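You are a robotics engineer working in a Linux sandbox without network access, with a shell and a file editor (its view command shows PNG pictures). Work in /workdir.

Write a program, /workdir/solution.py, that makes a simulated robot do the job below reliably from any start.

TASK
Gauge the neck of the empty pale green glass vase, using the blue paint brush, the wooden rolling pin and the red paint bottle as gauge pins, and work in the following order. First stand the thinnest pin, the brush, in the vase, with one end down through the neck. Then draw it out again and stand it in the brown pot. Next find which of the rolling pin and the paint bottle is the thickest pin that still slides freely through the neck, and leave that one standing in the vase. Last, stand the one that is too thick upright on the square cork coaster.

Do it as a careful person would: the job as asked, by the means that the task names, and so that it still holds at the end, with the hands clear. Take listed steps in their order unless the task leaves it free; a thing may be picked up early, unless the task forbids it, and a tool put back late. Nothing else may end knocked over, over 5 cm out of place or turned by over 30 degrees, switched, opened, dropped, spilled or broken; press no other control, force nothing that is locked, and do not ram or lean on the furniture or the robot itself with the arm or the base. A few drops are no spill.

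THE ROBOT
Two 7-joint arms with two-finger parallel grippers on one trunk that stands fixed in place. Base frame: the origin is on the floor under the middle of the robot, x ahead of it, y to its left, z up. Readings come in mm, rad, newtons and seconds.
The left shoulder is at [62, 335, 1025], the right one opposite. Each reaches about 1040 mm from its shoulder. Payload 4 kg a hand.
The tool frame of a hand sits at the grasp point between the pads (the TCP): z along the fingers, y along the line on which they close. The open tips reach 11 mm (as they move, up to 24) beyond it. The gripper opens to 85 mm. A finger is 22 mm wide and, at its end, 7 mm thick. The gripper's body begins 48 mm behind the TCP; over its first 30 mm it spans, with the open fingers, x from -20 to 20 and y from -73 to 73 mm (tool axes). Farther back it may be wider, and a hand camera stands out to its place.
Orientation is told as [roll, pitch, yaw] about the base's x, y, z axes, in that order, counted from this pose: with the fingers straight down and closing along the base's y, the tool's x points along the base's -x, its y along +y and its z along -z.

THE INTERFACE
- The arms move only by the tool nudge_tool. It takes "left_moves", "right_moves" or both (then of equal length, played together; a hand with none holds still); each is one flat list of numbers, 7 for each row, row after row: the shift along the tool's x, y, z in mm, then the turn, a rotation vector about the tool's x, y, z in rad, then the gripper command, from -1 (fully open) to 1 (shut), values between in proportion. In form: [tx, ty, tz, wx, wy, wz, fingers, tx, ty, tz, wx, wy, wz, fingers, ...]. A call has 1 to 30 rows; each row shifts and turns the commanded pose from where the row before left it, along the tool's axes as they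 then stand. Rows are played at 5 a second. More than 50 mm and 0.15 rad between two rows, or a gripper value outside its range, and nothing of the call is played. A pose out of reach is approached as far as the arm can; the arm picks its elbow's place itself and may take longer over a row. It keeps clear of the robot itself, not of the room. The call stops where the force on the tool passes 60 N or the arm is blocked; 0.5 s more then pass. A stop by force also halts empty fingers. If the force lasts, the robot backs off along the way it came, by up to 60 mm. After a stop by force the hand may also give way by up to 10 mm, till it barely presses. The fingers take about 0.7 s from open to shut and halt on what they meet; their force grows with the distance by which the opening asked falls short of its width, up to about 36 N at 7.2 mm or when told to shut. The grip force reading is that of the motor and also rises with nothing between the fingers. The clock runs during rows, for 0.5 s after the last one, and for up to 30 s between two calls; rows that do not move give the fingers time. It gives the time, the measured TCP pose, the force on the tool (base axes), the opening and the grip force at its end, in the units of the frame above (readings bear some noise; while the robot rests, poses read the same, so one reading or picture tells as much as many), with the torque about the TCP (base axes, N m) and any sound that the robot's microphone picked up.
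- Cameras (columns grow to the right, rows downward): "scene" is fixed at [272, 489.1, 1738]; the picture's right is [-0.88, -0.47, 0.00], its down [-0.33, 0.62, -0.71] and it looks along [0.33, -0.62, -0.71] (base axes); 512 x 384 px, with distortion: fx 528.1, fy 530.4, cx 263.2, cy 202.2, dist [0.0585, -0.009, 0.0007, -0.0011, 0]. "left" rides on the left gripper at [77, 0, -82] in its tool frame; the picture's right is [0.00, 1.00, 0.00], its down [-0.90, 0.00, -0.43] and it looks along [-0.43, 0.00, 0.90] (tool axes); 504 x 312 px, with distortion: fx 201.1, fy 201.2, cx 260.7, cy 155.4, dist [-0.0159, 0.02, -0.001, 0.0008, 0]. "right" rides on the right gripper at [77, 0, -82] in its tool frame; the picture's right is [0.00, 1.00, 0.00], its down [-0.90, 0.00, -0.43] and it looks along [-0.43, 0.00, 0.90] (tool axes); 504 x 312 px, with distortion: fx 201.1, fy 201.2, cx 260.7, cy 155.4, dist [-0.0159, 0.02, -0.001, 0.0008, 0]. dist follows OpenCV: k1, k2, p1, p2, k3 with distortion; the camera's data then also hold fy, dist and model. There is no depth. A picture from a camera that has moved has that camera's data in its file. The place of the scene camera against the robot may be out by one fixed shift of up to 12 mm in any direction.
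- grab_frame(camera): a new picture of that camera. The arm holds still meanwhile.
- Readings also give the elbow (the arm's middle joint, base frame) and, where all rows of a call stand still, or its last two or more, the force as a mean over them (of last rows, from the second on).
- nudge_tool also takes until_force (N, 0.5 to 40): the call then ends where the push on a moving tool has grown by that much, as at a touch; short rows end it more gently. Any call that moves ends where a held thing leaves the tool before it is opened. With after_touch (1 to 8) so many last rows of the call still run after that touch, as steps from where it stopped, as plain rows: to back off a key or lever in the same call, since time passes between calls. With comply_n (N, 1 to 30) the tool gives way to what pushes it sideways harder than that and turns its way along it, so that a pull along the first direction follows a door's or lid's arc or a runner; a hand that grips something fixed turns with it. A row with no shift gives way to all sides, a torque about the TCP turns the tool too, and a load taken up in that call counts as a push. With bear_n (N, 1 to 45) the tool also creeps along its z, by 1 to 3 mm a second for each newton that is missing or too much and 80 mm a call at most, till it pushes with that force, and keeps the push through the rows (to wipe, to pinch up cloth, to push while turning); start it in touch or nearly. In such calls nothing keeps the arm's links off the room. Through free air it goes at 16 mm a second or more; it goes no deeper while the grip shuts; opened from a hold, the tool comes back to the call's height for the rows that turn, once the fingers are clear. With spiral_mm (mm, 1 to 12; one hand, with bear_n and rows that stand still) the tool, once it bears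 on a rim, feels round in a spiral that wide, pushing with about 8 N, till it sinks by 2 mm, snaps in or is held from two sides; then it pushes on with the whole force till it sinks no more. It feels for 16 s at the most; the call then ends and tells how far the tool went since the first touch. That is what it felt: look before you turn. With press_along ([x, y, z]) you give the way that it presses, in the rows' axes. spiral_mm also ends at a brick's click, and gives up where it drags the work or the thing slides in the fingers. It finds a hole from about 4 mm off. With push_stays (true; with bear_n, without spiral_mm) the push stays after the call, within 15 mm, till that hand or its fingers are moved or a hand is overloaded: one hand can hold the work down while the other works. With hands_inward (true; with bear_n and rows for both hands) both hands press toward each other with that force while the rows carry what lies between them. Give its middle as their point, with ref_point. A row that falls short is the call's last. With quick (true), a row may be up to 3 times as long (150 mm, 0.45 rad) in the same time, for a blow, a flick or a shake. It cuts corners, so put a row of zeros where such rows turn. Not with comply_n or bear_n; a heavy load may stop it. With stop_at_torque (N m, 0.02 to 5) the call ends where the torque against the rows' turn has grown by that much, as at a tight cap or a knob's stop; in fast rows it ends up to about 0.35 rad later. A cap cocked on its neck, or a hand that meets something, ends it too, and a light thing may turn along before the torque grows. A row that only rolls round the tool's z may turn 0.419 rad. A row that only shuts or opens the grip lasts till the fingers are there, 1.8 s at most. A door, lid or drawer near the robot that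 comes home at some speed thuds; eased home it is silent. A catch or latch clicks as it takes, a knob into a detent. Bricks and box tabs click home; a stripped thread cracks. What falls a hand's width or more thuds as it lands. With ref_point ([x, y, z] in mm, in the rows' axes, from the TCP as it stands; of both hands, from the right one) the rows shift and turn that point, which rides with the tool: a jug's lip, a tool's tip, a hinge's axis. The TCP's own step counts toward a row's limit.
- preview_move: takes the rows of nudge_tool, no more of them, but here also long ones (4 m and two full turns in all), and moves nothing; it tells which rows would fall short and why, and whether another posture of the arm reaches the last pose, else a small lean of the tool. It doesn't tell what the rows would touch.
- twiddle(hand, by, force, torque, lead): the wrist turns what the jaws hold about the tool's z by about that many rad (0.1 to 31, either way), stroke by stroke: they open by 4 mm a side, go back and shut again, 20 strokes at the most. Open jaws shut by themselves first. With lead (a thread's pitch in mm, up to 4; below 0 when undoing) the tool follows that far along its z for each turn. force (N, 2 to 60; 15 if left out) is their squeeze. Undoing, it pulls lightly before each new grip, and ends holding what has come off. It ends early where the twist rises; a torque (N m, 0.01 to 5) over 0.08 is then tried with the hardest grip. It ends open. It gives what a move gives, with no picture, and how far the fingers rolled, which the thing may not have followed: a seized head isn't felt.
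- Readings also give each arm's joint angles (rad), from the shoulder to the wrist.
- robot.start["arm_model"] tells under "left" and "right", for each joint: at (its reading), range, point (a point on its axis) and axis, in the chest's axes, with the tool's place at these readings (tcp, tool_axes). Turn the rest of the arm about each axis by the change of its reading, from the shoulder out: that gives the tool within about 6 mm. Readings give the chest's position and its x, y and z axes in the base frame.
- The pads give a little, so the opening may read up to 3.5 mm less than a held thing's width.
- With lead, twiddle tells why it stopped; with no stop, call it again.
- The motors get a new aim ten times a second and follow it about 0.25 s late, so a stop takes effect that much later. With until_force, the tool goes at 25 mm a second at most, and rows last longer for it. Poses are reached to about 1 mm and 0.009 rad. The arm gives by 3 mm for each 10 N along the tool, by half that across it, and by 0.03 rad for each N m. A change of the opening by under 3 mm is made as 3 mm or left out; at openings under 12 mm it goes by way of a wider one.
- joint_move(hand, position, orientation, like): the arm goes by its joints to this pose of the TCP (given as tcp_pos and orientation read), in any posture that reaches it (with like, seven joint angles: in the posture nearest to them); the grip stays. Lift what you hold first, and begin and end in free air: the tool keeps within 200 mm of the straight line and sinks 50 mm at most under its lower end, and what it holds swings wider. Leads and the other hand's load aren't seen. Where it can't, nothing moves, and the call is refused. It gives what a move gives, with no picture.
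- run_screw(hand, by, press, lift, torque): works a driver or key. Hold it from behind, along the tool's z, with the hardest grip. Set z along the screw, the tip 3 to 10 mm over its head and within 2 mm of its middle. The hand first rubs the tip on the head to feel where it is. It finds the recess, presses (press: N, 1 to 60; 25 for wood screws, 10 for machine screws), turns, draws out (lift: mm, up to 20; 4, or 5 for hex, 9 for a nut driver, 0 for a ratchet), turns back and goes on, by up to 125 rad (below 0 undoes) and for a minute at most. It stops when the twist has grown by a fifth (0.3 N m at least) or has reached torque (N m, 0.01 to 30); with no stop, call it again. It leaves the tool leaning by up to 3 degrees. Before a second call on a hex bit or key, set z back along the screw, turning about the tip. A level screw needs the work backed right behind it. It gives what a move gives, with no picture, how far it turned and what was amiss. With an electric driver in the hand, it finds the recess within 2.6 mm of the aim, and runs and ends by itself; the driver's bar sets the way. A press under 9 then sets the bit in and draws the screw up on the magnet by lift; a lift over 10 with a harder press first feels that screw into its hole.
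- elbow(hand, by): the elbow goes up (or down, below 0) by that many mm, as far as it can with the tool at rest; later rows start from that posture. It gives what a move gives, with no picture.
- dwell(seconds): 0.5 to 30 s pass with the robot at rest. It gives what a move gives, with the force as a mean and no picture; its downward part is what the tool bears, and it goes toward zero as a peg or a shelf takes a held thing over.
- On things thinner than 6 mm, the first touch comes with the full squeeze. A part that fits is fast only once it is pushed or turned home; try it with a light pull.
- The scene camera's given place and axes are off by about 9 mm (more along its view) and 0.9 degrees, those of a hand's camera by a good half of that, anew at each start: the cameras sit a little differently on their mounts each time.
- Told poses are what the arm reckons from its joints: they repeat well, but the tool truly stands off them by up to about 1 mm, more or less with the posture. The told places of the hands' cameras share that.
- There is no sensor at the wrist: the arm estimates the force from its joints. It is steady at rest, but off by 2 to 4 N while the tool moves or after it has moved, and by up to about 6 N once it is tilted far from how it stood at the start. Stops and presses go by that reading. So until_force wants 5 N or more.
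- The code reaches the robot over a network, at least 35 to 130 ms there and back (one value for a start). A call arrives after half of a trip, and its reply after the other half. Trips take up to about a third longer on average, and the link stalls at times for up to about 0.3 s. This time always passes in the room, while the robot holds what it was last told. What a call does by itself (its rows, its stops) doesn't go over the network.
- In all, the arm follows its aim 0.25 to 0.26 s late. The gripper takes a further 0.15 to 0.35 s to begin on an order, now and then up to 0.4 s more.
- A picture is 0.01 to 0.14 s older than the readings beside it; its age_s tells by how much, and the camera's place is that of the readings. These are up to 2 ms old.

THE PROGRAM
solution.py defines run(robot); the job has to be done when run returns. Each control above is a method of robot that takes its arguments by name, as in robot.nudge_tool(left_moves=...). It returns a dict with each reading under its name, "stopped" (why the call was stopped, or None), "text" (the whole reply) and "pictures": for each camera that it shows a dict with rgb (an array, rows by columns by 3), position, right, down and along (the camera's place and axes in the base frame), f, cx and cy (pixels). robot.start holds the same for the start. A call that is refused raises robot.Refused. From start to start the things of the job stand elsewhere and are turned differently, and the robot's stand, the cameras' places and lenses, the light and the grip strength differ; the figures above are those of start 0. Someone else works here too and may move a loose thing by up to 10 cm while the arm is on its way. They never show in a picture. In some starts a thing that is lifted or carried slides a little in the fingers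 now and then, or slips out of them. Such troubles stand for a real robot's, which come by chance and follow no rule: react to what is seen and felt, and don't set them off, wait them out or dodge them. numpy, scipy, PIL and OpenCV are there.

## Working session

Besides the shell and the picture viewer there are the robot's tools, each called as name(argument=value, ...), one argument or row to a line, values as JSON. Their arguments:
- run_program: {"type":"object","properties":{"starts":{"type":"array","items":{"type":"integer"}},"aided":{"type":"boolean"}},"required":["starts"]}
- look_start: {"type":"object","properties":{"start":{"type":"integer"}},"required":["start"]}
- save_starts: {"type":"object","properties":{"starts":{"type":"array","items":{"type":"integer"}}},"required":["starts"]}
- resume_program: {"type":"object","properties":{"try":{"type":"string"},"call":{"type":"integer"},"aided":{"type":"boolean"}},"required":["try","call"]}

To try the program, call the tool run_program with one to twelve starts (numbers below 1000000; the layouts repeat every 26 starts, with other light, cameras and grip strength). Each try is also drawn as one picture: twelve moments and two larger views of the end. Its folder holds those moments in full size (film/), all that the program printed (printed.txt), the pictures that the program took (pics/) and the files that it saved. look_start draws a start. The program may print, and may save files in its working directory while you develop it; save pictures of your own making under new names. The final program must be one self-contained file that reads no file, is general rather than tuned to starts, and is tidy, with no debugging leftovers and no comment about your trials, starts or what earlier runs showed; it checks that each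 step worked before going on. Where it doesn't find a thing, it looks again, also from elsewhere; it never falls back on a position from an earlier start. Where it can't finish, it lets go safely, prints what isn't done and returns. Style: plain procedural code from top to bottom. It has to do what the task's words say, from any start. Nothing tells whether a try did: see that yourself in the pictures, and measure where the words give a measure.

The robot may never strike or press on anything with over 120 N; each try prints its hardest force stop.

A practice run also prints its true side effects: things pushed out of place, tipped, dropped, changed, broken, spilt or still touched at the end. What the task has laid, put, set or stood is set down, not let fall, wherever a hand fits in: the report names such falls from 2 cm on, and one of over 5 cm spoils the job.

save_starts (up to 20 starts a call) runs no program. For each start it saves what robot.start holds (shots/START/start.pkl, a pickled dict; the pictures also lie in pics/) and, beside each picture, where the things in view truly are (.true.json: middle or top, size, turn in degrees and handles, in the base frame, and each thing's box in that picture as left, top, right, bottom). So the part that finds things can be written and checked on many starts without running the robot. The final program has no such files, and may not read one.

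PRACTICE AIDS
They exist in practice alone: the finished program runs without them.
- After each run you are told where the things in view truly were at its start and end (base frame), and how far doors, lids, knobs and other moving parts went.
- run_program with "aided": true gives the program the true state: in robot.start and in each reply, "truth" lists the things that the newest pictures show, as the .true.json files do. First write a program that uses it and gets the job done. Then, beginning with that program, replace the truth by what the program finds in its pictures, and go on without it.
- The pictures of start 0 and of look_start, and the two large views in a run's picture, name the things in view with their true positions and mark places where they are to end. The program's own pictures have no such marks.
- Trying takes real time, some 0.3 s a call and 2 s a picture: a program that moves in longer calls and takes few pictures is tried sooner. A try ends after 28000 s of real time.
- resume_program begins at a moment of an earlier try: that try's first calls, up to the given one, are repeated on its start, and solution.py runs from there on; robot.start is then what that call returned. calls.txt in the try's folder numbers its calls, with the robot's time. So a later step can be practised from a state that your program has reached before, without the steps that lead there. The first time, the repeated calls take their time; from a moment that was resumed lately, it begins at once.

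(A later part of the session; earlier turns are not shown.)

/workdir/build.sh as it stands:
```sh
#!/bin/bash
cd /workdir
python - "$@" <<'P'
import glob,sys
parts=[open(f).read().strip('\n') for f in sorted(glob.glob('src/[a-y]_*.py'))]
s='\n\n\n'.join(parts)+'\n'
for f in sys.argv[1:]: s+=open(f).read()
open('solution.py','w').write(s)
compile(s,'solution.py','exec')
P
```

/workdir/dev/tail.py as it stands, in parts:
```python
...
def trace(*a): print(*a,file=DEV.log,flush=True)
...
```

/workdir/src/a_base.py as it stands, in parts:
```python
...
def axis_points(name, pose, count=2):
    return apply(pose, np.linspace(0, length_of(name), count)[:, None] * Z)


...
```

run_program(
  starts=[48,57,60,61,62,63,64,65,66,67,68,69],
  aided=true,
)

```text
start 48: the program ran to its end; ended at 483 s after 318 calls; force stops 0; side effects: none; picture: runs/020_start48/film.png
truly, at the start (base frame, mm): paint brush middle [498.0, -23.0, 934.0], turned 66.0 degrees; daisy vase top [556.0, 183.0, 935.0], turned 91.0 degrees; pinch pot top [411.0, 29.0, 935.0], turned 135.0 degrees; rolling pin middle [712.0, -114.0, 947.0], turned 123.0 degrees; paint bottle middle [727.0, -250.0, 1016.0], turned 132.0 degrees; cork coaster middle [827.0, -80.0, 932.0], turned -136.0 degrees; glazed pot middle [411.0, 29.0, 965.0], turned 135.0 degrees; daisy vase middle [556.0, 183.0, 998.0], turned 91.0 degrees
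truly, at the end (base frame, mm): paint brush middle [387.0, 68.0, 1029.0], turned 123.0 degrees; daisy vase top [556.0, 183.0, 935.0], turned 91.0 degrees; pinch pot top [411.0, 29.0, 935.0], turned 135.0 degrees; rolling pin middle [556.0, 184.0, 1075.0], turned -8.0 degrees; paint bottle middle [828.0, -79.0, 1020.0], turned 142.0 degrees; cork coaster middle [827.0, -80.0, 932.0], turned -136.0 degrees; glazed pot middle [411.0, 29.0, 965.0], turned 135.0 degrees; daisy vase middle [556.0, 183.0, 998.0], turned 91.0 degrees
Done: find the things.
Done: stand the brush in the vase.
Done: draw the brush out and stand it in the pot.
The bottle is too thick: the neck stops it 14 mm down.
Done: try the bottle in the neck.
Done: put the bottle aside.
Done: slide the rolling pin through the neck and leave it in the vase.
Mishap: the rolling pin has moved.
Done: stand the bottle on the coaster.
Done: check the result with the hands clear.

start 57: the program ran to its end; ended at 484 s after 330 calls; force stops 0; side effects: none; picture: runs/020_start57/film.png
truly, at the start (base frame, mm): paint brush middle [608.0, 28.0, 934.0], turned 45.0 degrees; daisy vase top [575.0, 124.0, 935.0], turned -126.0 degrees; pinch pot top [412.0, 112.0, 935.0], turned 124.0 degrees; rolling pin middle [688.0, 29.0, 947.0], turned -131.0 degrees; paint bottle middle [695.0, -114.0, 1016.0], turned -150.0 degrees; cork coaster middle [931.0, -68.0, 932.0], turned -121.0 degrees; glazed pot middle [412.0, 112.0, 965.0], turned 124.0 degrees; daisy vase middle [575.0, 124.0, 998.0], turned -126.0 degrees; bunch of daisies middle [694.0, 495.0, 948.0], turned -45.0 degrees
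truly, at the end (base frame, mm): paint brush middle [438.0, 73.0, 1029.0], turned 124.0 degrees; daisy vase top [575.0, 124.0, 935.0], turned -126.0 degrees; pinch pot top [411.0, 112.0, 935.0], turned 124.0 degrees; rolling pin middle [575.0, 123.0, 1075.0], turned 92.0 degrees; paint bottle middle [933.0, -68.0, 1020.0], turned -154.0 degrees; cork coaster middle [930.0, -68.0, 932.0], turned -121.0 degrees; glazed pot middle [411.0, 112.0, 965.0], turned 124.0 degrees; daisy vase middle [575.0, 124.0, 998.0], turned -126.0 degrees
Done: find the things.
Mishap: the rolling pin has moved.
Done: stand the brush in the vase.
Done: draw the brush out and stand it in the pot.
The bottle is too thick: the neck stops it 12 mm down.
Done: try the bottle in the neck.
Done: put the bottle aside.
Done: slide the rolling pin through the neck and leave it in the vase.
Done: stand the bottle on the coaster.
Done: check the result with the hands clear.

start 60: the program ran to its end; ended at 491 s after 340 calls; force stops 0; side effects: none; picture: runs/020_start60/film.png
truly, at the start (base frame, mm): paint brush middle [652.0, 113.0, 934.0], turned 137.0 degrees; daisy vase top [649.0, 264.0, 935.0], turned 56.0 degrees; pinch pot top [554.0, 106.0, 935.0], turned 7.0 degrees; rolling pin middle [812.0, 13.0, 947.0], turned -124.0 degrees; paint bottle middle [800.0, -168.0, 1016.0], turned -110.0 degrees; cork coaster middle [944.0, -110.0, 932.0], turned 102.0 degrees; glazed pot middle [554.0, 106.0, 965.0], turned 7.0 degrees; daisy vase middle [649.0, 264.0, 998.0], turned 56.0 degrees
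truly, at the end (base frame, mm): paint brush middle [577.0, 68.0, 1031.0], turned 121.0 degrees; daisy vase top [649.0, 265.0, 935.0], turned 56.0 degrees; pinch pot top [554.0, 106.0, 935.0], turned 7.0 degrees; rolling pin middle [649.0, 266.0, 1075.0], turned -30.0 degrees; paint bottle middle [943.0, -110.0, 1020.0], turned -94.0 degrees; cork coaster middle [944.0, -110.0, 932.0], turned 102.0 degrees; daisy vase middle [649.0, 265.0, 998.0], turned 56.0 degrees; glazed pot middle [554.0, 106.0, 965.0], turned 7.0 degrees; bunch of daisies middle [765.0, 495.0, 948.0], turned -45.0 degrees; party plan card middle [587.0, 587.0, 748.0], turned -45.0 degrees
Done: find the things.
Mishap: the brush has moved.
Done: stand the brush in the vase.
Done: draw the brush out and stand it in the pot.
The bottle is too thick: the neck stops it 12 mm down.
Done: try the bottle in the neck.
Done: put the bottle aside.
Done: slide the rolling pin through the neck and leave it in the vase.
Done: stand the bottle on the coaster.
Done: check the result with the hands clear.

start 61: the program ran to its end; ended at 476 s after 322 calls; force stops 0; side effects: none; picture: runs/020_start61/film.png
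truly, at the start (base frame, mm): paint brush middle [689.0, 52.0, 934.0], turned 66.0 degrees; daisy vase top [573.0, 128.0, 935.0], turned 126.0 degrees; pinch pot top [392.0, 29.0, 935.0], turned -134.0 degrees; rolling pin middle [707.0, -71.0, 947.0], turned 45.0 degrees; paint bottle middle [648.0, -215.0, 1016.0], turned 125.0 degrees; cork coaster middle [847.0, -62.0, 932.0], turned -32.0 degrees; glazed pot middle [392.0, 29.0, 965.0], turned -134.0 degrees; daisy vase middle [573.0, 128.0, 998.0], turned 126.0 degrees
truly, at the end (base frame, mm): paint brush middle [368.0, 68.0, 1031.0], turned -59.0 degrees; daisy vase top [573.0, 128.0, 935.0], turned 126.0 degrees; pinch pot top [392.0, 29.0, 935.0], turned -134.0 degrees; rolling pin middle [572.0, 129.0, 1075.0], turned 132.0 degrees; paint bottle middle [848.0, -62.0, 1020.0], turned 148.0 degrees; cork coaster middle [847.0, -62.0, 932.0], turned -31.0 degrees; glazed pot middle [392.0, 29.0, 965.0], turned -134.0 degrees; daisy vase middle [573.0, 128.0, 998.0], turned 126.0 degrees
Done: find the things.
Done: stand the brush in the vase.
Done: draw the brush out and stand it in the pot.
The bottle is too thick: the neck stops it 15 mm down.
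Done: try the bottle in the neck.
Done: put the bottle aside.
Done: slide the rolling pin through the neck and leave it in the vase.
Done: stand the bottle on the coaster.
Done: check the result with the hands clear.

start 62: the program ran to its end; ended at 499 s after 344 calls; force stops 0; side effects: none; picture: runs/020_start62/film.png
truly, at the start (base frame, mm): paint brush middle [524.0, -33.0, 934.0], turned -113.0 degrees; daisy vase top [629.0, 142.0, 935.0], turned 119.0 degrees; pinch pot top [395.0, 26.0, 935.0], turned -127.0 degrees; rolling pin middle [666.0, -95.0, 947.0], turned -151.0 degrees; paint bottle middle [714.0, -246.0, 1016.0], turned 107.0 degrees; cork coaster middle [919.0, -113.0, 932.0], turned -78.0 degrees; glazed pot middle [395.0, 26.0, 965.0], turned -127.0 degrees; daisy vase middle [629.0, 142.0, 998.0], turned 119.0 degrees
truly, at the end (base frame, mm): paint brush middle [372.0, 65.0, 1029.0], turned 120.0 degrees; daisy vase top [629.0, 142.0, 935.0], turned 119.0 degrees; pinch pot top [395.0, 26.0, 935.0], turned -127.0 degrees; rolling pin middle [629.0, 142.0, 1075.0], turned 15.0 degrees; paint bottle middle [921.0, -113.0, 1020.0], turned 135.0 degrees; cork coaster middle [919.0, -113.0, 932.0], turned -78.0 degrees; glazed pot middle [395.0, 26.0, 965.0], turned -127.0 degrees; daisy vase middle [629.0, 142.0, 998.0], turned 119.0 degrees
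Done: find the things.
Mishap: the brush has moved.
Done: stand the brush in the vase.
Done: draw the brush out and stand it in the pot.
The bottle is too thick: the neck stops it 13 mm down.
Done: try the bottle in the neck.
Done: put the bottle aside.
Done: slide the rolling pin through the neck and leave it in the vase.
Done: stand the bottle on the coaster.
Done: check the result with the hands clear.

start 63: the program ran to its end; ended at 502 s after 322 calls; force stops 0; side effects: none; picture: runs/020_start63/film.png
truly, at the start (base frame, mm): paint brush middle [735.0, -96.0, 934.0], turned -131.0 degrees; daisy vase top [577.0, 164.0, 935.0], turned -80.0 degrees; pinch pot top [439.0, -30.0, 935.0], turned -145.0 degrees; rolling pin middle [667.0, -68.0, 947.0], turned 47.0 degrees; paint bottle middle [798.0, -197.0, 1016.0], turned -127.0 degrees; cork coaster middle [907.0, -154.0, 932.0], turned 21.0 degrees; daisy vase middle [577.0, 164.0, 998.0], turned -80.0 degrees; glazed pot middle [439.0, -30.0, 965.0], turned -145.0 degrees; bunch of daisies middle [694.0, 424.0, 948.0], turned -45.0 degrees
truly, at the end (base frame, mm): paint brush middle [415.0, 9.0, 1028.0], turned 123.0 degrees; daisy vase top [577.0, 165.0, 935.0], turned -80.0 degrees; pinch pot top [439.0, -30.0, 935.0], turned -145.0 degrees; rolling pin middle [577.0, 166.0, 1075.0], turned -114.0 degrees; paint bottle middle [908.0, -154.0, 1020.0], turned -103.0 degrees; cork coaster middle [907.0, -155.0, 932.0], turned 21.0 degrees; glazed pot middle [439.0, -30.0, 965.0], turned -145.0 degrees; daisy vase middle [577.0, 165.0, 998.0], turned -80.0 degrees
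Done: find the things.
Done: stand the brush in the vase.
Done: draw the brush out and stand it in the pot.
The bottle is too thick: the neck stops it 13 mm down.
Done: try the bottle in the neck.
Done: put the bottle aside.
Done: slide the rolling pin through the neck and leave it in the vase.
Done: stand the bottle on the coaster.
Done: check the result with the hands clear.

start 64: the program ran to its end; ended at 483 s after 320 calls; force stops 0; side effects: none; picture: runs/020_start64/film.png
truly, at the start (base frame, mm): paint brush middle [653.0, -22.0, 934.0], turned 47.0 degrees; daisy vase top [667.0, 213.0, 935.0], turned 7.0 degrees; pinch pot top [527.0, 79.0, 935.0], turned 155.0 degrees; rolling pin middle [742.0, -35.0, 947.0], turned 45.0 degrees; paint bottle middle [767.0, -230.0, 1016.0], turned -180.0 degrees; cork coaster middle [858.0, -105.0, 932.0], turned 39.0 degrees; glazed pot middle [527.0, 79.0, 965.0], turned 155.0 degrees; daisy vase middle [667.0, 213.0, 998.0], turned 7.0 degrees
truly, at the end (base frame, mm): paint brush middle [509.0, 122.0, 1028.0], turned 115.0 degrees; daisy vase top [667.0, 213.0, 935.0], turned 7.0 degrees; pinch pot top [527.0, 79.0, 935.0], turned 155.0 degrees; rolling pin middle [666.0, 212.0, 1075.0], turned 170.0 degrees; paint bottle middle [859.0, -104.0, 1020.0], turned -148.0 degrees; cork coaster middle [858.0, -105.0, 932.0], turned 39.0 degrees; glazed pot middle [527.0, 79.0, 965.0], turned 155.0 degrees; daisy vase middle [667.0, 213.0, 998.0], turned 7.0 degrees
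Done: find the things.
Done: stand the brush in the vase.
Done: draw the brush out and stand it in the pot.
The bottle is too thick: the neck stops it 17 mm down.
Done: try the bottle in the neck.
Done: put the bottle aside.
Done: slide the rolling pin through the neck and leave it in the vase.
Done: stand the bottle on the coaster.
Done: check the result with the hands clear.

start 65: the program ran to its end; ended at 486 s after 323 calls; force stops 0; side effects: none; picture: runs/020_start65/film.png
truly, at the start (base frame, mm): paint brush middle [679.0, 28.0, 934.0], turned 45.0 degrees; daisy vase top [598.0, 159.0, 935.0], turned -86.0 degrees; pinch pot top [540.0, -1.0, 935.0], turned -141.0 degrees; rolling pin middle [745.0, 4.0, 947.0], turned 55.0 degrees; paint bottle middle [905.0, 31.0, 1016.0], turned 82.0 degrees; cork coaster middle [915.0, -119.0, 932.0], turned -53.0 degrees; glazed pot middle [540.0, -1.0, 965.0], turned -141.0 degrees; daisy vase middle [598.0, 159.0, 998.0], turned -86.0 degrees
truly, at the end (base frame, mm): paint brush middle [587.0, -5.0, 1028.0], turned -2.0 degrees; daisy vase top [598.0, 159.0, 935.0], turned -86.0 degrees; pinch pot top [540.0, -1.0, 935.0], turned -141.0 degrees; rolling pin middle [599.0, 159.0, 1075.0], turned -12.0 degrees; paint bottle middle [915.0, -118.0, 1020.0], turned 63.0 degrees; cork coaster middle [915.0, -119.0, 932.0], turned -53.0 degrees; daisy vase middle [598.0, 159.0, 998.0], turned -86.0 degrees; glazed pot middle [540.0, -1.0, 965.0], turned -141.0 degrees
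Done: find the things.
Done: stand the brush in the vase.
Done: draw the brush out and stand it in the pot.
The bottle is too thick: the neck stops it 13 mm down.
Done: try the bottle in the neck.
Done: put the bottle aside.
Done: slide the rolling pin through the neck and leave it in the vase.
Done: stand the bottle on the coaster.
Done: check the result with the hands clear.

start 66: the program ran to its end; ended at 516 s after 362 calls; force stops 0; side effects: none; picture: runs/020_start66/film.png
truly, at the start (base frame, mm): paint brush middle [588.0, -91.0, 934.0], turned -65.0 degrees; daisy vase top [618.0, 146.0, 935.0], turned 72.0 degrees; pinch pot top [445.0, 123.0, 935.0], turned 109.0 degrees; rolling pin middle [738.0, 37.0, 947.0], turned 49.0 degrees; paint bottle middle [858.0, -36.0, 1016.0], turned 73.0 degrees; cork coaster middle [809.0, -182.0, 932.0], turned 126.0 degrees; glazed pot middle [445.0, 123.0, 965.0], turned 109.0 degrees; daisy vase middle [618.0, 146.0, 998.0], turned 72.0 degrees
truly, at the end (base frame, mm): paint brush middle [424.0, 82.0, 1027.0], turned -117.0 degrees; daisy vase top [618.0, 146.0, 935.0], turned 72.0 degrees; pinch pot top [445.0, 123.0, 935.0], turned 109.0 degrees; rolling pin middle [616.0, 146.0, 1075.0], turned 134.0 degrees; paint bottle middle [809.0, -183.0, 1020.0], turned 34.0 degrees; cork coaster middle [809.0, -182.0, 932.0], turned 126.0 degrees; glazed pot middle [445.0, 123.0, 965.0], turned 109.0 degrees; daisy vase middle [618.0, 146.0, 998.0], turned 72.0 degrees; bunch of daisies middle [694.0, 495.0, 948.0], turned -45.0 degrees
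Done: find the things.
Mishap: the brush slipped out of the fingers.
Mishap: the brush has moved.
Done: stand the brush in the vase.
Done: draw the brush out and stand it in the pot.
The bottle is too thick: the neck stops it 14 mm down.
Done: try the bottle in the neck.
Done: put the bottle aside.
Done: slide the rolling pin through the neck and leave it in the vase.
Done: stand the bottle on the coaster.
Done: check the result with the hands clear.

start 67: the program ran to its end; ended at 508 s after 334 calls; force stops 0; side effects: none; picture: runs/020_start67/film.png
truly, at the start (base frame, mm): paint brush middle [660.0, 86.0, 934.0], turned 42.0 degrees; daisy vase top [526.0, 125.0, 935.0], turned -54.0 degrees; pinch pot top [511.0, -23.0, 935.0], turned 159.0 degrees; rolling pin middle [655.0, -24.0, 947.0], turned -134.0 degrees; paint bottle middle [891.0, -165.0, 1016.0], turned 92.0 degrees; cork coaster middle [829.0, -12.0, 932.0], turned 116.0 degrees; glazed pot middle [511.0, -23.0, 965.0], turned 159.0 degrees; daisy vase middle [526.0, 125.0, 998.0], turned -54.0 degrees
truly, at the end (base frame, mm): paint brush middle [556.0, -24.0, 1030.0], turned 0.0 degrees; daisy vase top [526.0, 125.0, 935.0], turned -54.0 degrees; pinch pot top [511.0, -23.0, 935.0], turned 159.0 degrees; rolling pin middle [527.0, 125.0, 1075.0], turned 16.0 degrees; paint bottle middle [831.0, -11.0, 1020.0], turned 108.0 degrees; cork coaster middle [829.0, -12.0, 932.0], turned 116.0 degrees; daisy vase middle [526.0, 125.0, 998.0], turned -54.0 degrees; glazed pot middle [511.0, -23.0, 965.0], turned 159.0 degrees
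Done: find the things.
Done: stand the brush in the vase.
Done: draw the brush out and stand it in the pot.
The bottle is too thick: the neck stops it 13 mm down.
Done: try the bottle in the neck.
Done: put the bottle aside.
Done: slide the rolling pin through the neck and leave it in the vase.
Done: stand the bottle on the coaster.
Done: check the result with the hands clear.

start 68: the program ran to its end; ended at 495 s after 328 calls; force stops 0; side effects: none; picture: runs/020_start68/film.png
truly, at the start (base frame, mm): paint brush middle [570.0, -45.0, 934.0], turned 42.0 degrees; daisy vase top [501.0, 111.0, 935.0], turned -33.0 degrees; pinch pot top [489.0, -24.0, 935.0], turned 34.0 degrees; rolling pin middle [707.0, -70.0, 947.0], turned 45.0 degrees; paint bottle middle [729.0, -251.0, 1016.0], turned -93.0 degrees; cork coaster middle [898.0, -126.0, 932.0], turned -143.0 degrees; daisy vase middle [501.0, 111.0, 998.0], turned -33.0 degrees; glazed pot middle [489.0, -24.0, 965.0], turned 34.0 degrees
truly, at the end (base frame, mm): paint brush middle [534.0, -25.0, 1029.0], turned -1.0 degrees; daisy vase top [501.0, 111.0, 935.0], turned -33.0 degrees; pinch pot top [489.0, -24.0, 935.0], turned 34.0 degrees; rolling pin middle [502.0, 111.0, 1075.0], turned -157.0 degrees; paint bottle middle [899.0, -124.0, 1020.0], turned -84.0 degrees; cork coaster middle [898.0, -126.0, 932.0], turned -143.0 degrees; daisy vase middle [501.0, 111.0, 998.0], turned -33.0 degrees; glazed pot middle [489.0, -24.0, 965.0], turned 34.0 degrees; bunch of daisies middle [694.0, 424.0, 948.0], turned -45.0 degrees
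Done: find the things.
Done: stand the brush in the vase.
Done: draw the brush out and stand it in the pot.
The bottle is too thick: the neck stops it 13 mm down.
Done: try the bottle in the neck.
Done: put the bottle aside.
Done: slide the rolling pin through the neck and leave it in the vase.
Done: stand the bottle on the coaster.
Done: check the result with the hands clear.

start 69: the program ran to its end; ended at 475 s after 323 calls; force stops 0; side effects: none; picture: runs/020_start69/film.png
truly, at the start (base frame, mm): paint brush middle [709.0, -70.0, 934.0], turned -135.0 degrees; daisy vase top [641.0, 181.0, 935.0], turned 46.0 degrees; pinch pot top [553.0, -70.0, 935.0], turned 100.0 degrees; rolling pin middle [743.0, -106.0, 947.0], turned 45.0 degrees; paint bottle middle [707.0, -303.0, 1016.0], turned 168.0 degrees; cork coaster middle [777.0, -186.0, 932.0], turned -144.0 degrees; glazed pot middle [553.0, -70.0, 965.0], turned 100.0 degrees; daisy vase middle [641.0, 181.0, 998.0], turned 46.0 degrees
truly, at the end (base frame, mm): paint brush middle [575.0, -30.0, 1028.0], turned 60.0 degrees; daisy vase top [641.0, 181.0, 935.0], turned 46.0 degrees; pinch pot top [553.0, -71.0, 935.0], turned 100.0 degrees; rolling pin middle [641.0, 181.0, 1075.0], turned 98.0 degrees; paint bottle middle [779.0, -185.0, 1020.0], turned -173.0 degrees; cork coaster middle [777.0, -186.0, 932.0], turned -144.0 degrees; glazed pot middle [553.0, -71.0, 965.0], turned 100.0 degrees; daisy vase middle [641.0, 181.0, 998.0], turned 46.0 degrees
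Done: find the things.
Done: stand the brush in the vase.
Done: draw the brush out and stand it in the pot.
The bottle is too thick: the neck stops it 15 mm down.
Done: try the bottle in the neck.
Done: put the bottle aside.
Done: slide the rolling pin through the neck and leave it in the vase.
Done: stand the bottle on the coaster.
Done: check the result with the hands clear.
```

```bash
cd /workdir && cat > dev/scan.py <<'P'
import re,sys,glob,pickle,numpy as np
for r in sorted(sum((glob.glob(f'runs/{a}_start*') for a in sys.argv[1:]),[])):
    out=[];lines=open(r+'/trace.txt').read().split('\n');last={}
    for k,l in enumerate(lines):
        if l.startswith('  cabinet') and 'scene' not in l and "'left'" in l: out.append('NO SCENE')
        if l.startswith('LOOK'):
            n=l.split()[1]
            for part in l.split('s ',1)[1].split(' | '):
                m=re.match(r'(\w+\*?)( UNSEEN)? \[(.*?)\] s([\d.]+) d([\d.]+)(.*)',part)
                if m:
                    e=np.array(eval(m[3]));big=np.linalg.norm(e)>7.5
                    if big and not last.get(m[1][:3]): out.append(f"L{n} {part}")
                    last[m[1][:3]]=big
        if l.startswith('!  stand') or l.startswith('!  try_b') or l.startswith('!  check'): out.append(f'L{n} '+l[3:])
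        if 'REFUSED' in l: out.append(l[:110])
        if 'HEARD' in l: out.append(f'L{n} '+l.strip()[:80])
        if 'stopped in' in l and 'uf5.0' not in l and 'left the' not in l and 'ufNone' not in l: out.append(f'L{n} stop '+' '.join(l.split()[:6]))
    print(r[5:],'; '.join(out))
P
python dev/scan.py 020 | cut -c1-700
```

```text
020_start48 L40 stand the rolling pin has moved
020_start57 L3 stand the rolling pin has moved
020_start60 L4 stand the brush has moved;   REFUSED joint_move it found no way there; nothing moved {'hand': 'right', 'position': [743.3, 73.86, 1250.74
020_start61 
020_start62 L3 bru UNSEEN [-62,-21,-2] s0.29 d0.9 t90/111; L4 stand the brush has moved;   REFUSED joint_move it found no way there; nothing moved {'hand': 'right', 'position': [579.62, 106.05, 1252.
020_start63   REFUSED joint_move it found no way there; nothing moved {'hand': 'right', 'position': [602.08, 90.12, 1217.6
020_start64 
020_start65   REFUSED joint_move it found no way there; nothing moved {'hand': 'left', 'position': [585.62, 139.49, 1276.3
020_start66 L4 stand the brush slipped out of the fingers; L7 stand the brush has moved;   REFUSED joint_move it found no way there; nothing moved {'hand': 'right', 'position': [604.95, 145.94, 1289.
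020_start67   REFUSED joint_move it found no way there; nothing moved {'hand': 'left', 'position': [504.17, 116.8, 1272.8]
020_start68 
020_start69 
```

```bash
cd /workdir && grep -A3 'LOOK \(38\|39\|40\|41\) ' runs/020_start48/trace.txt | grep LOOK | sed 's/pot .*| bot/bot/' | cut -c1-200; grep -n 'LOOK [1-5] \|#[56][0-9] t' runs/020_start62/trace.txt | sed 's/pot .*| rol/rol/' | cut -c1-220; python - <<'P'
exec(open('/workdir/dev/common.py').read())
for r,ii,n in (('020_start48',(38,39,40,41),'rolling pin'),('020_start57',(1,2,3,4),'rolling pin'),('020_start60',(2,3,4,5),'brush'),('020_start62',(2,3,4,5),'brush'),('020_start66',(3,4,5,6,7,8),'brush')):
    Ls=pickle.load(open(f'runs/{r}/looks.pkl','rb'))
    for i in ii:
        t=Ls[i]['truth'].get(n);print(r,i,t and (t['centre'],t['yaw'],t['tilt']),axis_points(n,Ls[i]['after'][n]).round().ravel())
P
```

```text
LOOK 38 #277 8.3s bot [-3,0,1] s0.75 d0.3 t0/0 | rol [-1,-1,-1] s0.64 d1.7 t2/90 | bru [-2,0,2] s0.78 d4.4 t37/95
LOOK 39 #281 5.3s bot [-4,0,1] s0.66 d0.2 t0/0 | rol [-1,-1,0] s0.63 d1.6 t2/90 | bru [-2,0,2] s0.81 d4.4 t36/95
LOOK 40 #289 7.2s bot* [-2,0,1] s0.70 d1.0 t0/0 | rol [3,-6,1] s0.65 d1.1 t4/90 | bru [-2,0,2] s0.79 d3.2 t36/95
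LOOK 41 #294 4.0s bot* [-2,0,1] s0.72 d0.9 t1/0 | rol [3,-6,-3] s0.67 d1.0 t5/90 | bru [-2,0,2] s0.78 d5.6 t36/95
LOOK 42 #298 6.0s bot* [-2,0,1] s0.71 d1.2 t0/0 | rol [3,-6,-3] s0.68 d1.4 t5/90 | bru [-2,0,2] s0.78 d5.7 t36/95
32:LOOK 1 #54 5.2s rol [2,0,-2] s0.80 d0.6 t90/0 | bru [0,-2,-2] s0.88 d0.7 t90/0
37:  #55 t84 joint l n0 ufNone [ 443.5  183.8 1266.6] F [-0.4  2.  -0.4] w 85.3 0.0 q [-0.3 -0.1 -0.1  1.6 -0.8  1.4  1.3] 
38:  #56 t86 joint l n0 ufNone [ 501.2   94.7 1091.7] F [1.6 1.8 0.6] w 85.3 0.0 q [ 0.1  0.3 -0.   1.6 -0.8  1.1  1.6] 
40:  #57 t89 joint r n0 ufNone [ 501.6  -87.2 1026.9] F [ 0.5 -1.8  0.1] w 85.3 0.0 q [ 0.5  0.5 -0.   1.3  0.   1.4  0.7] 
41:  #58 t91 nudge r n1 ufNone [ 501.5  -87.3 1027.2] F [ 0.4 -1.7  0.2] w 18.4 0.0 q [ 0.5  0.5 -0.   1.3  0.   1.4  0.7] 
42:  #59 t92 nudge r n2 ufNone [ 501.5  -87.3 1027.2] F [ 0.4 -1.7  0.2] w 18.4 0.0 q [ 0.5  0.5 -0.   1.3  0.   1.4  0.7] 
43:LOOK 2 #62 7.8s rol [1,-1,-2] s0.63 d0.4 t90/0 | bru [-1,-3,-2] s0.92 d0.4 t90/0
44:  #63 t96 nudge r n8 uf9.0 [501.6 -88.5 994.1] F [ 1.5 -0.2  1.6] w 18.4 0.1 q [ 0.5  0.5 -0.   1.4  0.   1.3  0.7] 
45:LOOK 3 #66 6.5s rol [1,-1,-2] s0.58 d0.5 t90/0 | bru UNSEEN [-62,-21,-2] s0.29 d0.9 t90/111
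47:  #67 t98 joint l n0 ufNone [ 500.8   93.5 1091.9] F [ 2.2  1.5 -1.1] w 85.3 0.1 q [ 0.1  0.3 -0.   1.6 -0.8  1.1  1.6] 
49:LOOK 4 #70 6.1s rol [1,-1,-2] s0.61 d0.5 t90/0 | bru [-1,-2,-1] s0.86 d0.4 t90/90
57:LOOK 5 #75 4.6s rol [1,0,-1] s0.67 d0.6 t90/0 | bru [-1,-3,-1] s0.87 d0.4 t90/90
020_start48 38 ([556.0, 184.0, 1075.0], -8.0, 90) [ 555.  179.  934.  554.  188. 1214.]
020_start48 39 ([556.0, 184.0, 1075.0], -8.0, 90) [ 555.  179.  935.  554.  188. 1214.]
020_start48 40 ([556.0, 184.0, 1075.0], -8.0, 90) [ 564.  170.  936.  553.  187. 1215.]
020_start48 41 ([556.0, 184.0, 1075.0], -8.0, 90) [ 566.  167.  933.  552.  188. 1212.]
020_start57 1 ([688.0, 29.0, 947.0], -131.0, 0) [598. -75. 944. 781. 137. 944.]
020_start57 2 ([688.0, 29.0, 947.0], -131.0, 0) [598. -76. 944. 780. 137. 944.]
020_start57 3 ([649.0, -54.0, 947.0], -131.0, 14) [ 559. -158.  944.  742.   54.  944.]
020_start57 4 ([649.0, -54.0, 947.0], -131.0, 15) [ 559. -158.  944.  742.   54.  944.]
020_start60 2 ([652.0, 113.0, 934.0], 137.0, 0) [736.  34. 933. 568. 192. 933.]
020_start60 3 ([652.0, 113.0, 934.0], 137.0, 0) [736.  34. 933. 568. 191. 933.]
020_start60 4 ([679.0, 167.0, 933.0], 158.0, 30) [787. 124. 933. 573. 208. 933.]
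020_start60 5 ([679.0, 167.0, 933.0], 158.0, 30) [786. 124. 933. 572. 209. 933.]
020_start62 2 ([524.0, -33.0, 934.0], -113.0, 0) [ 569.   70.  932.  478. -142.  932.]
020_start62 3 ([596.0, -19.0, 934.0], -112.0, 111) [ 569.   70.  932.  478. -142.  932.]
020_start62 4 ([607.0, -16.0, 933.0], -113.0, 90) [ 651.   87.  932.  561. -124.  932.]
020_start62 5 ([607.0, -16.0, 933.0], -113.0, 90) [ 651.   87.  932.  561. -124.  932.]
020_start66 3 ([588.0, -91.0, 934.0], -65.0, 0) [ 539.   12.  934.  636. -196.  934.]
020_start66 4 ([588.0, -91.0, 934.0], -65.0, 0) [ 539.   12.  934.  637. -196.  934.]
020_start66 5 ([591.0, -96.0, 933.0], -65.0, 30) [ 542.    7.  934.  640. -202.  934.]
020_start66 6 ([591.0, -96.0, 933.0], -65.0, 30) [ 542.    7.  934.  640. -201.  934.]
020_start66 7 ([643.0, -120.0, 933.0], -65.0, 30) [ 594.  -17.  934.  692. -225.  934.]
020_start66 8 ([643.0, -120.0, 933.0], -65.0, 30) [ 594.  -17.  934.  692. -225.  934.]
```

```bash
cd /workdir && cat > dev/noscene.py <<'P'

_fit_scene=fit_scene_camera
def fit_scene_camera(cell,views,scenes):
    _fit_scene(cell,views,scenes);cell.corrections.pop('scene',None)
P
./build.sh dev/tail.py dev/noscene.py
```

```text
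(no output)
```

run_program(
  starts=[70,71,72,73,74,75],
  aided=true,
)

```text
start 70: the program ran to its end; ended at 487 s after 297 calls; force stops 0; side effects: none; picture: runs/021_start70/film.png
truly, at the start (base frame, mm): paint brush middle [595.0, -51.0, 934.0], turned 46.0 degrees; daisy vase top [671.0, 148.0, 935.0], turned -133.0 degrees; pinch pot top [580.0, 82.0, 935.0], turned 1.0 degrees; rolling pin middle [670.0, -44.0, 947.0], turned 44.0 degrees; paint bottle middle [769.0, -238.0, 1016.0], turned -130.0 degrees; cork coaster middle [911.0, -117.0, 932.0], turned -60.0 degrees; glazed pot middle [580.0, 82.0, 965.0], turned 1.0 degrees; daisy vase middle [671.0, 148.0, 998.0], turned -133.0 degrees; bunch of daisies middle [729.0, 459.0, 948.0], turned -45.0 degrees
truly, at the end (base frame, mm): paint brush middle [560.0, 122.0, 1029.0], turned 118.0 degrees; daisy vase top [671.0, 148.0, 935.0], turned -133.0 degrees; pinch pot top [580.0, 82.0, 935.0], turned 1.0 degrees; rolling pin middle [672.0, 149.0, 1075.0], turned -148.0 degrees; paint bottle middle [914.0, -118.0, 1020.0], turned -110.0 degrees; cork coaster middle [911.0, -117.0, 932.0], turned -60.0 degrees; glazed pot middle [580.0, 82.0, 965.0], turned 1.0 degrees; daisy vase middle [671.0, 148.0, 998.0], turned -133.0 degrees
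Done: find the things.
Done: stand the brush in the vase.
Done: draw the brush out and stand it in the pot.
The bottle is too thick: the neck stops it 13 mm down.
Done: try the bottle in the neck.
Done: put the bottle aside.
Done: slide the rolling pin through the neck and leave it in the vase.
Done: stand the bottle on the coaster.
Done: check the result with the hands clear.

start 71: the program ran to its end; ended at 459 s after 288 calls; force stops 0; side effects: none; picture: runs/021_start71/film.png
truly, at the start (base frame, mm): paint brush middle [528.0, 25.0, 934.0], turned 59.0 degrees; daisy vase top [626.0, 188.0, 935.0], turned 52.0 degrees; pinch pot top [395.0, 74.0, 935.0], turned -172.0 degrees; rolling pin middle [780.0, -39.0, 947.0], turned 124.0 degrees; paint bottle middle [682.0, -177.0, 1016.0], turned -129.0 degrees; cork coaster middle [702.0, -295.0, 932.0], turned -124.0 degrees; glazed pot middle [395.0, 74.0, 965.0], turned -172.0 degrees; daisy vase middle [626.0, 188.0, 998.0], turned 52.0 degrees; bunch of daisies middle [659.0, 460.0, 948.0], turned -45.0 degrees
truly, at the end (base frame, mm): paint brush middle [373.0, 113.0, 1030.0], turned 120.0 degrees; daisy vase top [626.0, 188.0, 935.0], turned 52.0 degrees; pinch pot top [395.0, 74.0, 935.0], turned -172.0 degrees; rolling pin middle [625.0, 187.0, 1075.0], turned 25.0 degrees; paint bottle middle [705.0, -296.0, 1020.0], turned -166.0 degrees; cork coaster middle [702.0, -295.0, 932.0], turned -124.0 degrees; daisy vase middle [626.0, 188.0, 998.0], turned 52.0 degrees; glazed pot middle [395.0, 74.0, 965.0], turned -172.0 degrees; bunch of daisies middle [659.0, 460.0, 948.0], turned -45.0 degrees
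Done: find the things.
Done: stand the brush in the vase.
Done: draw the brush out and stand it in the pot.
The bottle is too thick: the neck stops it 14 mm down.
Done: try the bottle in the neck.
Done: put the bottle aside.
Done: slide the rolling pin through the neck and leave it in the vase.
Done: stand the bottle on the coaster.
Done: check the result with the hands clear.

start 72: the program ran to its end; ended at 496 s after 302 calls; force stops 0; side effects: none; picture: runs/021_start72/film.png
truly, at the start (base frame, mm): paint brush middle [562.0, 2.0, 934.0], turned 72.0 degrees; daisy vase top [642.0, 214.0, 935.0], turned -60.0 degrees; pinch pot top [484.0, 179.0, 935.0], turned -32.0 degrees; rolling pin middle [707.0, 0.0, 947.0], turned 45.0 degrees; paint bottle middle [722.0, -94.0, 1016.0], turned -29.0 degrees; cork coaster middle [837.0, -66.0, 932.0], turned 68.0 degrees; glazed pot middle [484.0, 179.0, 965.0], turned -32.0 degrees; daisy vase middle [642.0, 214.0, 998.0], turned -60.0 degrees
truly, at the end (base frame, mm): paint brush middle [462.0, 218.0, 1029.0], turned 119.0 degrees; daisy vase top [642.0, 213.0, 935.0], turned -60.0 degrees; pinch pot top [484.0, 179.0, 935.0], turned -32.0 degrees; rolling pin middle [642.0, 213.0, 1075.0], turned -31.0 degrees; paint bottle middle [837.0, -65.0, 1020.0], turned -14.0 degrees; cork coaster middle [836.0, -66.0, 932.0], turned 68.0 degrees; glazed pot middle [484.0, 179.0, 965.0], turned -32.0 degrees; daisy vase middle [642.0, 213.0, 998.0], turned -60.0 degrees
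Done: find the things.
Mishap: the brush has moved.
Done: stand the brush in the vase.
Done: draw the brush out and stand it in the pot.
The bottle is too thick: the neck stops it 14 mm down.
Done: try the bottle in the neck.
Done: put the bottle aside.
Done: slide the rolling pin through the neck and leave it in the vase.
Done: stand the bottle on the coaster.
Done: check the result with the hands clear.

start 73: the program ran to its end; ended at 537 s after 320 calls; force stops 0; side effects: none; picture: runs/021_start73/film.png
truly, at the start (base frame, mm): paint brush middle [621.0, 55.0, 934.0], turned 45.0 degrees; daisy vase top [613.0, 199.0, 935.0], turned 72.0 degrees; pinch pot top [503.0, 98.0, 935.0], turned 107.0 degrees; rolling pin middle [658.0, -61.0, 947.0], turned -160.0 degrees; paint bottle middle [824.0, -242.0, 1016.0], turned -155.0 degrees; cork coaster middle [897.0, -130.0, 932.0], turned -9.0 degrees; glazed pot middle [503.0, 98.0, 965.0], turned 107.0 degrees; daisy vase middle [613.0, 199.0, 998.0], turned 72.0 degrees
truly, at the end (base frame, mm): paint brush middle [481.0, 139.0, 1029.0], turned 118.0 degrees; daisy vase top [613.0, 199.0, 935.0], turned 72.0 degrees; pinch pot top [503.0, 98.0, 935.0], turned 107.0 degrees; rolling pin middle [612.0, 199.0, 1075.0], turned -99.0 degrees; paint bottle middle [902.0, -131.0, 1020.0], turned -133.0 degrees; cork coaster middle [897.0, -131.0, 932.0], turned -9.0 degrees; glazed pot middle [503.0, 98.0, 965.0], turned 107.0 degrees; daisy vase middle [613.0, 199.0, 998.0], turned 72.0 degrees
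Done: find the things.
Done: stand the brush in the vase.
Done: draw the brush out and stand it in the pot.
The bottle is too thick: the neck stops it 12 mm down.
Done: try the bottle in the neck.
Done: put the bottle aside.
Mishap: the rolling pin slipped out of the fingers.
Done: slide the rolling pin through the neck and leave it in the vase.
Done: stand the bottle on the coaster.
Done: check the result with the hands clear.

start 74: the program ran to its end; ended at 467 s after 292 calls; force stops 0; side effects: none; picture: runs/021_start74/film.png
truly, at the start (base frame, mm): paint brush middle [498.0, -22.0, 934.0], turned 66.0 degrees; daisy vase top [556.0, 183.0, 935.0], turned 91.0 degrees; pinch pot top [411.0, 29.0, 935.0], turned 135.0 degrees; rolling pin middle [712.0, -114.0, 947.0], turned 123.0 degrees; paint bottle middle [727.0, -250.0, 1016.0], turned 132.0 degrees; cork coaster middle [827.0, -80.0, 932.0], turned -136.0 degrees; glazed pot middle [411.0, 29.0, 965.0], turned 135.0 degrees; daisy vase middle [556.0, 183.0, 998.0], turned 91.0 degrees
truly, at the end (base frame, mm): paint brush middle [391.0, 67.0, 1030.0], turned 120.0 degrees; daisy vase top [556.0, 183.0, 935.0], turned 91.0 degrees; pinch pot top [412.0, 27.0, 935.0], turned 135.0 degrees; rolling pin middle [556.0, 184.0, 1075.0], turned 44.0 degrees; paint bottle middle [827.0, -80.0, 1020.0], turned 142.0 degrees; cork coaster middle [827.0, -80.0, 932.0], turned -136.0 degrees; glazed pot middle [412.0, 27.0, 965.0], turned 135.0 degrees; daisy vase middle [556.0, 183.0, 998.0], turned 91.0 degrees
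Done: find the things.
Done: stand the brush in the vase.
Done: draw the brush out and stand it in the pot.
The bottle is too thick: the neck stops it 12 mm down.
Done: try the bottle in the neck.
Done: put the bottle aside.
Done: slide the rolling pin through the neck and leave it in the vase.
Mishap: the rolling pin has moved.
Done: stand the bottle on the coaster.
Done: check the result with the hands clear.

start 75: the program ran to its end; ended at 513 s after 312 calls; force stops 0; side effects: none; picture: runs/021_start75/film.png
truly, at the start (base frame, mm): paint brush middle [643.0, 64.0, 934.0], turned 45.0 degrees; daisy vase top [562.0, 248.0, 935.0], turned -153.0 degrees; pinch pot top [510.0, 124.0, 935.0], turned 66.0 degrees; rolling pin middle [757.0, 68.0, 947.0], turned -140.0 degrees; paint bottle middle [798.0, -206.0, 1016.0], turned 61.0 degrees; cork coaster middle [930.0, 4.0, 932.0], turned -119.0 degrees; daisy vase middle [562.0, 248.0, 998.0], turned -153.0 degrees; glazed pot middle [510.0, 124.0, 965.0], turned 66.0 degrees
truly, at the end (base frame, mm): paint brush middle [554.0, 126.0, 1030.0], turned 2.0 degrees; daisy vase top [562.0, 248.0, 935.0], turned -154.0 degrees; pinch pot top [510.0, 124.0, 935.0], turned 66.0 degrees; rolling pin middle [561.0, 249.0, 1075.0], turned 13.0 degrees; paint bottle middle [930.0, 7.0, 1020.0], turned 109.0 degrees; cork coaster middle [930.0, 4.0, 932.0], turned -119.0 degrees; daisy vase middle [562.0, 248.0, 998.0], turned -154.0 degrees; glazed pot middle [510.0, 124.0, 965.0], turned 66.0 degrees
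Done: find the things.
Mishap: the brush has moved.
Done: stand the brush in the vase.
Done: draw the brush out and stand it in the pot.
The bottle is too thick: the neck stops it 14 mm down.
Done: try the bottle in the neck.
Done: put the bottle aside.
Done: slide the rolling pin through the neck and leave it in the vase.
Done: stand the bottle on the coaster.
Done: check the result with the hands clear.
```

```bash
cd /workdir && python dev/scan.py 021 | sed 's/REFUSED joint_move[^;]*/R/g' | cut -c1-600; grep -B6 -A3 -m1 '^!  stand' runs/021_start73/trace.txt | cut -c1-230; cp -r src dev/src_021; ./build.sh; wc solution.py; awk 'length>120' solution.py; grep -n -i 'start [0-9]\|trial\|debug\|truth\|open(' solution.py; python - <<'P'
import ast,re,collections
s=open('solution.py').read();t=ast.parse(s)
names=[n.name for n in t.body if isinstance(n,(ast.FunctionDef,ast.ClassDef))]
for n in t.body:
    if isinstance(n,ast.Assign):
        for x in ast.walk(n.targets[0]):
            if isinstance(x,ast.Name): names.append(x.id)
print('dups',[n for n,c in collections.Counter(names).items() if c>1])
used=collections.Counter(x.id for x in ast.walk(t) if isinstance(x,ast.Name) and isinstance(x.ctx,ast.Load))
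print('unused',[n for n in names if not used[n]])
import builtins
for f in t.body:
    if isinstance(f,ast.FunctionDef):
        st={x.id for x in ast.walk(f) if isinstance(x,ast.Name) and isinstance(x.ctx,ast.Store)}|{a.arg for x in ast.walk(f) if isinstance(x,ast.arguments) for a in x.args+([x.vararg] if x.vararg else [])+([x.kwarg] if x.kwarg else [])}|{x.name for x in ast.walk(f) if isinstance(x,(ast.FunctionDef,ast.ExceptHandler)) and x is not f}
        ld={x.id for x in ast.walk(f) if isinstance(x,ast.Name) and isinstance(x.ctx,ast.Load)}
        und=ld-st-set(names)-set(dir(builtins))-{'np','cv2','itertools','warnings','SimpleNamespace','dijkstra','cdist','Rotation'}
        if und or st-ld-{'_',None} or st&set(names): print(f.name,'undef',und,'unused',st-ld-{'_',None},'shadow',st&set(names))
P
```

```text
021_start70 NO SCENE;   R; nothing moved {'hand': 'right', 'position': [668.09, 122.3, 1275.6; L33 vas [10,8,-3] s0.67 d1.4; L34 bot [8,-4,-3] s0.87 d1.2 t0/0
021_start71 NO SCENE
021_start72 NO SCENE; L3 stand the brush has moved
021_start73 NO SCENE; L34 stand the rolling pin slipped out of the fingers
021_start74 NO SCENE; L42 rol [97,24,-7] s0.61 d22.0 t0/90; L42 stand the rolling pin has moved
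021_start75 NO SCENE; L4 stand the brush has moved;   R; nothing moved {'hand': 'left', 'position': [545.81, 234.76, 1276.0;   R; nothing moved {'hand': 'left', 'position': [545.81, 234.76, 1276.0
LOOK 34 #219 1.5s pot [0,1,-2] s0.73 d0.3 | vas [1,0,-2] s0.97 d0.4 | coa [1,0,-2] s1.00 d1.0 | bot [2,-1,-2] s0.74 d1.3 t0/0 | rol [1,-1,-2] s0.82 d0.6 t90/0 | bru [0,0,1] s0.89 d5.1 t38/84
> grip ['right', 'rolling pin'] # 219
  #220 t378 nudge r n1 ufNone [621.3 -75.5 958.1] F [-0.2  0.6 -1.3] w 33.4 27.3 q [ 0.4  0.6  0.   1.3  0.   0.9 -0.1] 
  #221 t379 nudge r n2 ufNone [621.3 -75.8 958.2] F [-0.6  0.8 -1.5] w 33.4 27.2 q [ 0.4  0.6  0.   1.3  0.   0.9 -0.1] 
  #222 t381 nudge r n15 uf13.0 [621.1 -75.5 989.5] F [ 0.   0.5 -0.7] w 0.0 16.8 q [ 0.4  0.6  0.   1.3  0.   1.  -0.1] stopped in row 7 (right hand): the held thing left the tool; the commanded pose is now the measured one
!  pick the rolling pin slipped out of the fingers
!  stand the rolling pin slipped out of the fingers
> back_off ['left'] # 222
> back_off ['right'] # 222
  #223 t382 nudge r n1 ufNone [621.  -75.5 989.3] F [ 0.3  0.8 -2.2] w 25.8 0.2 q [ 0.4  0.6  0.   1.3  0.   1.  -0.1] 
 1712 10610 85048 solution.py
71:BOTTLE_TRIAL = 85.0
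1247:        height = COASTER_TOP if place == "coaster" else BOTTLE_TRIAL if name == "bottle" else VESSEL_FLOOR
1638:    if BOTTLE_TRIAL + short > length_of("vase") - 3:
1640:    print(f"The bottle is too thick: the neck stops it {length_of('vase') - BOTTLE_TRIAL - short:.0f} mm down.")
dups []
unused ['run']
```

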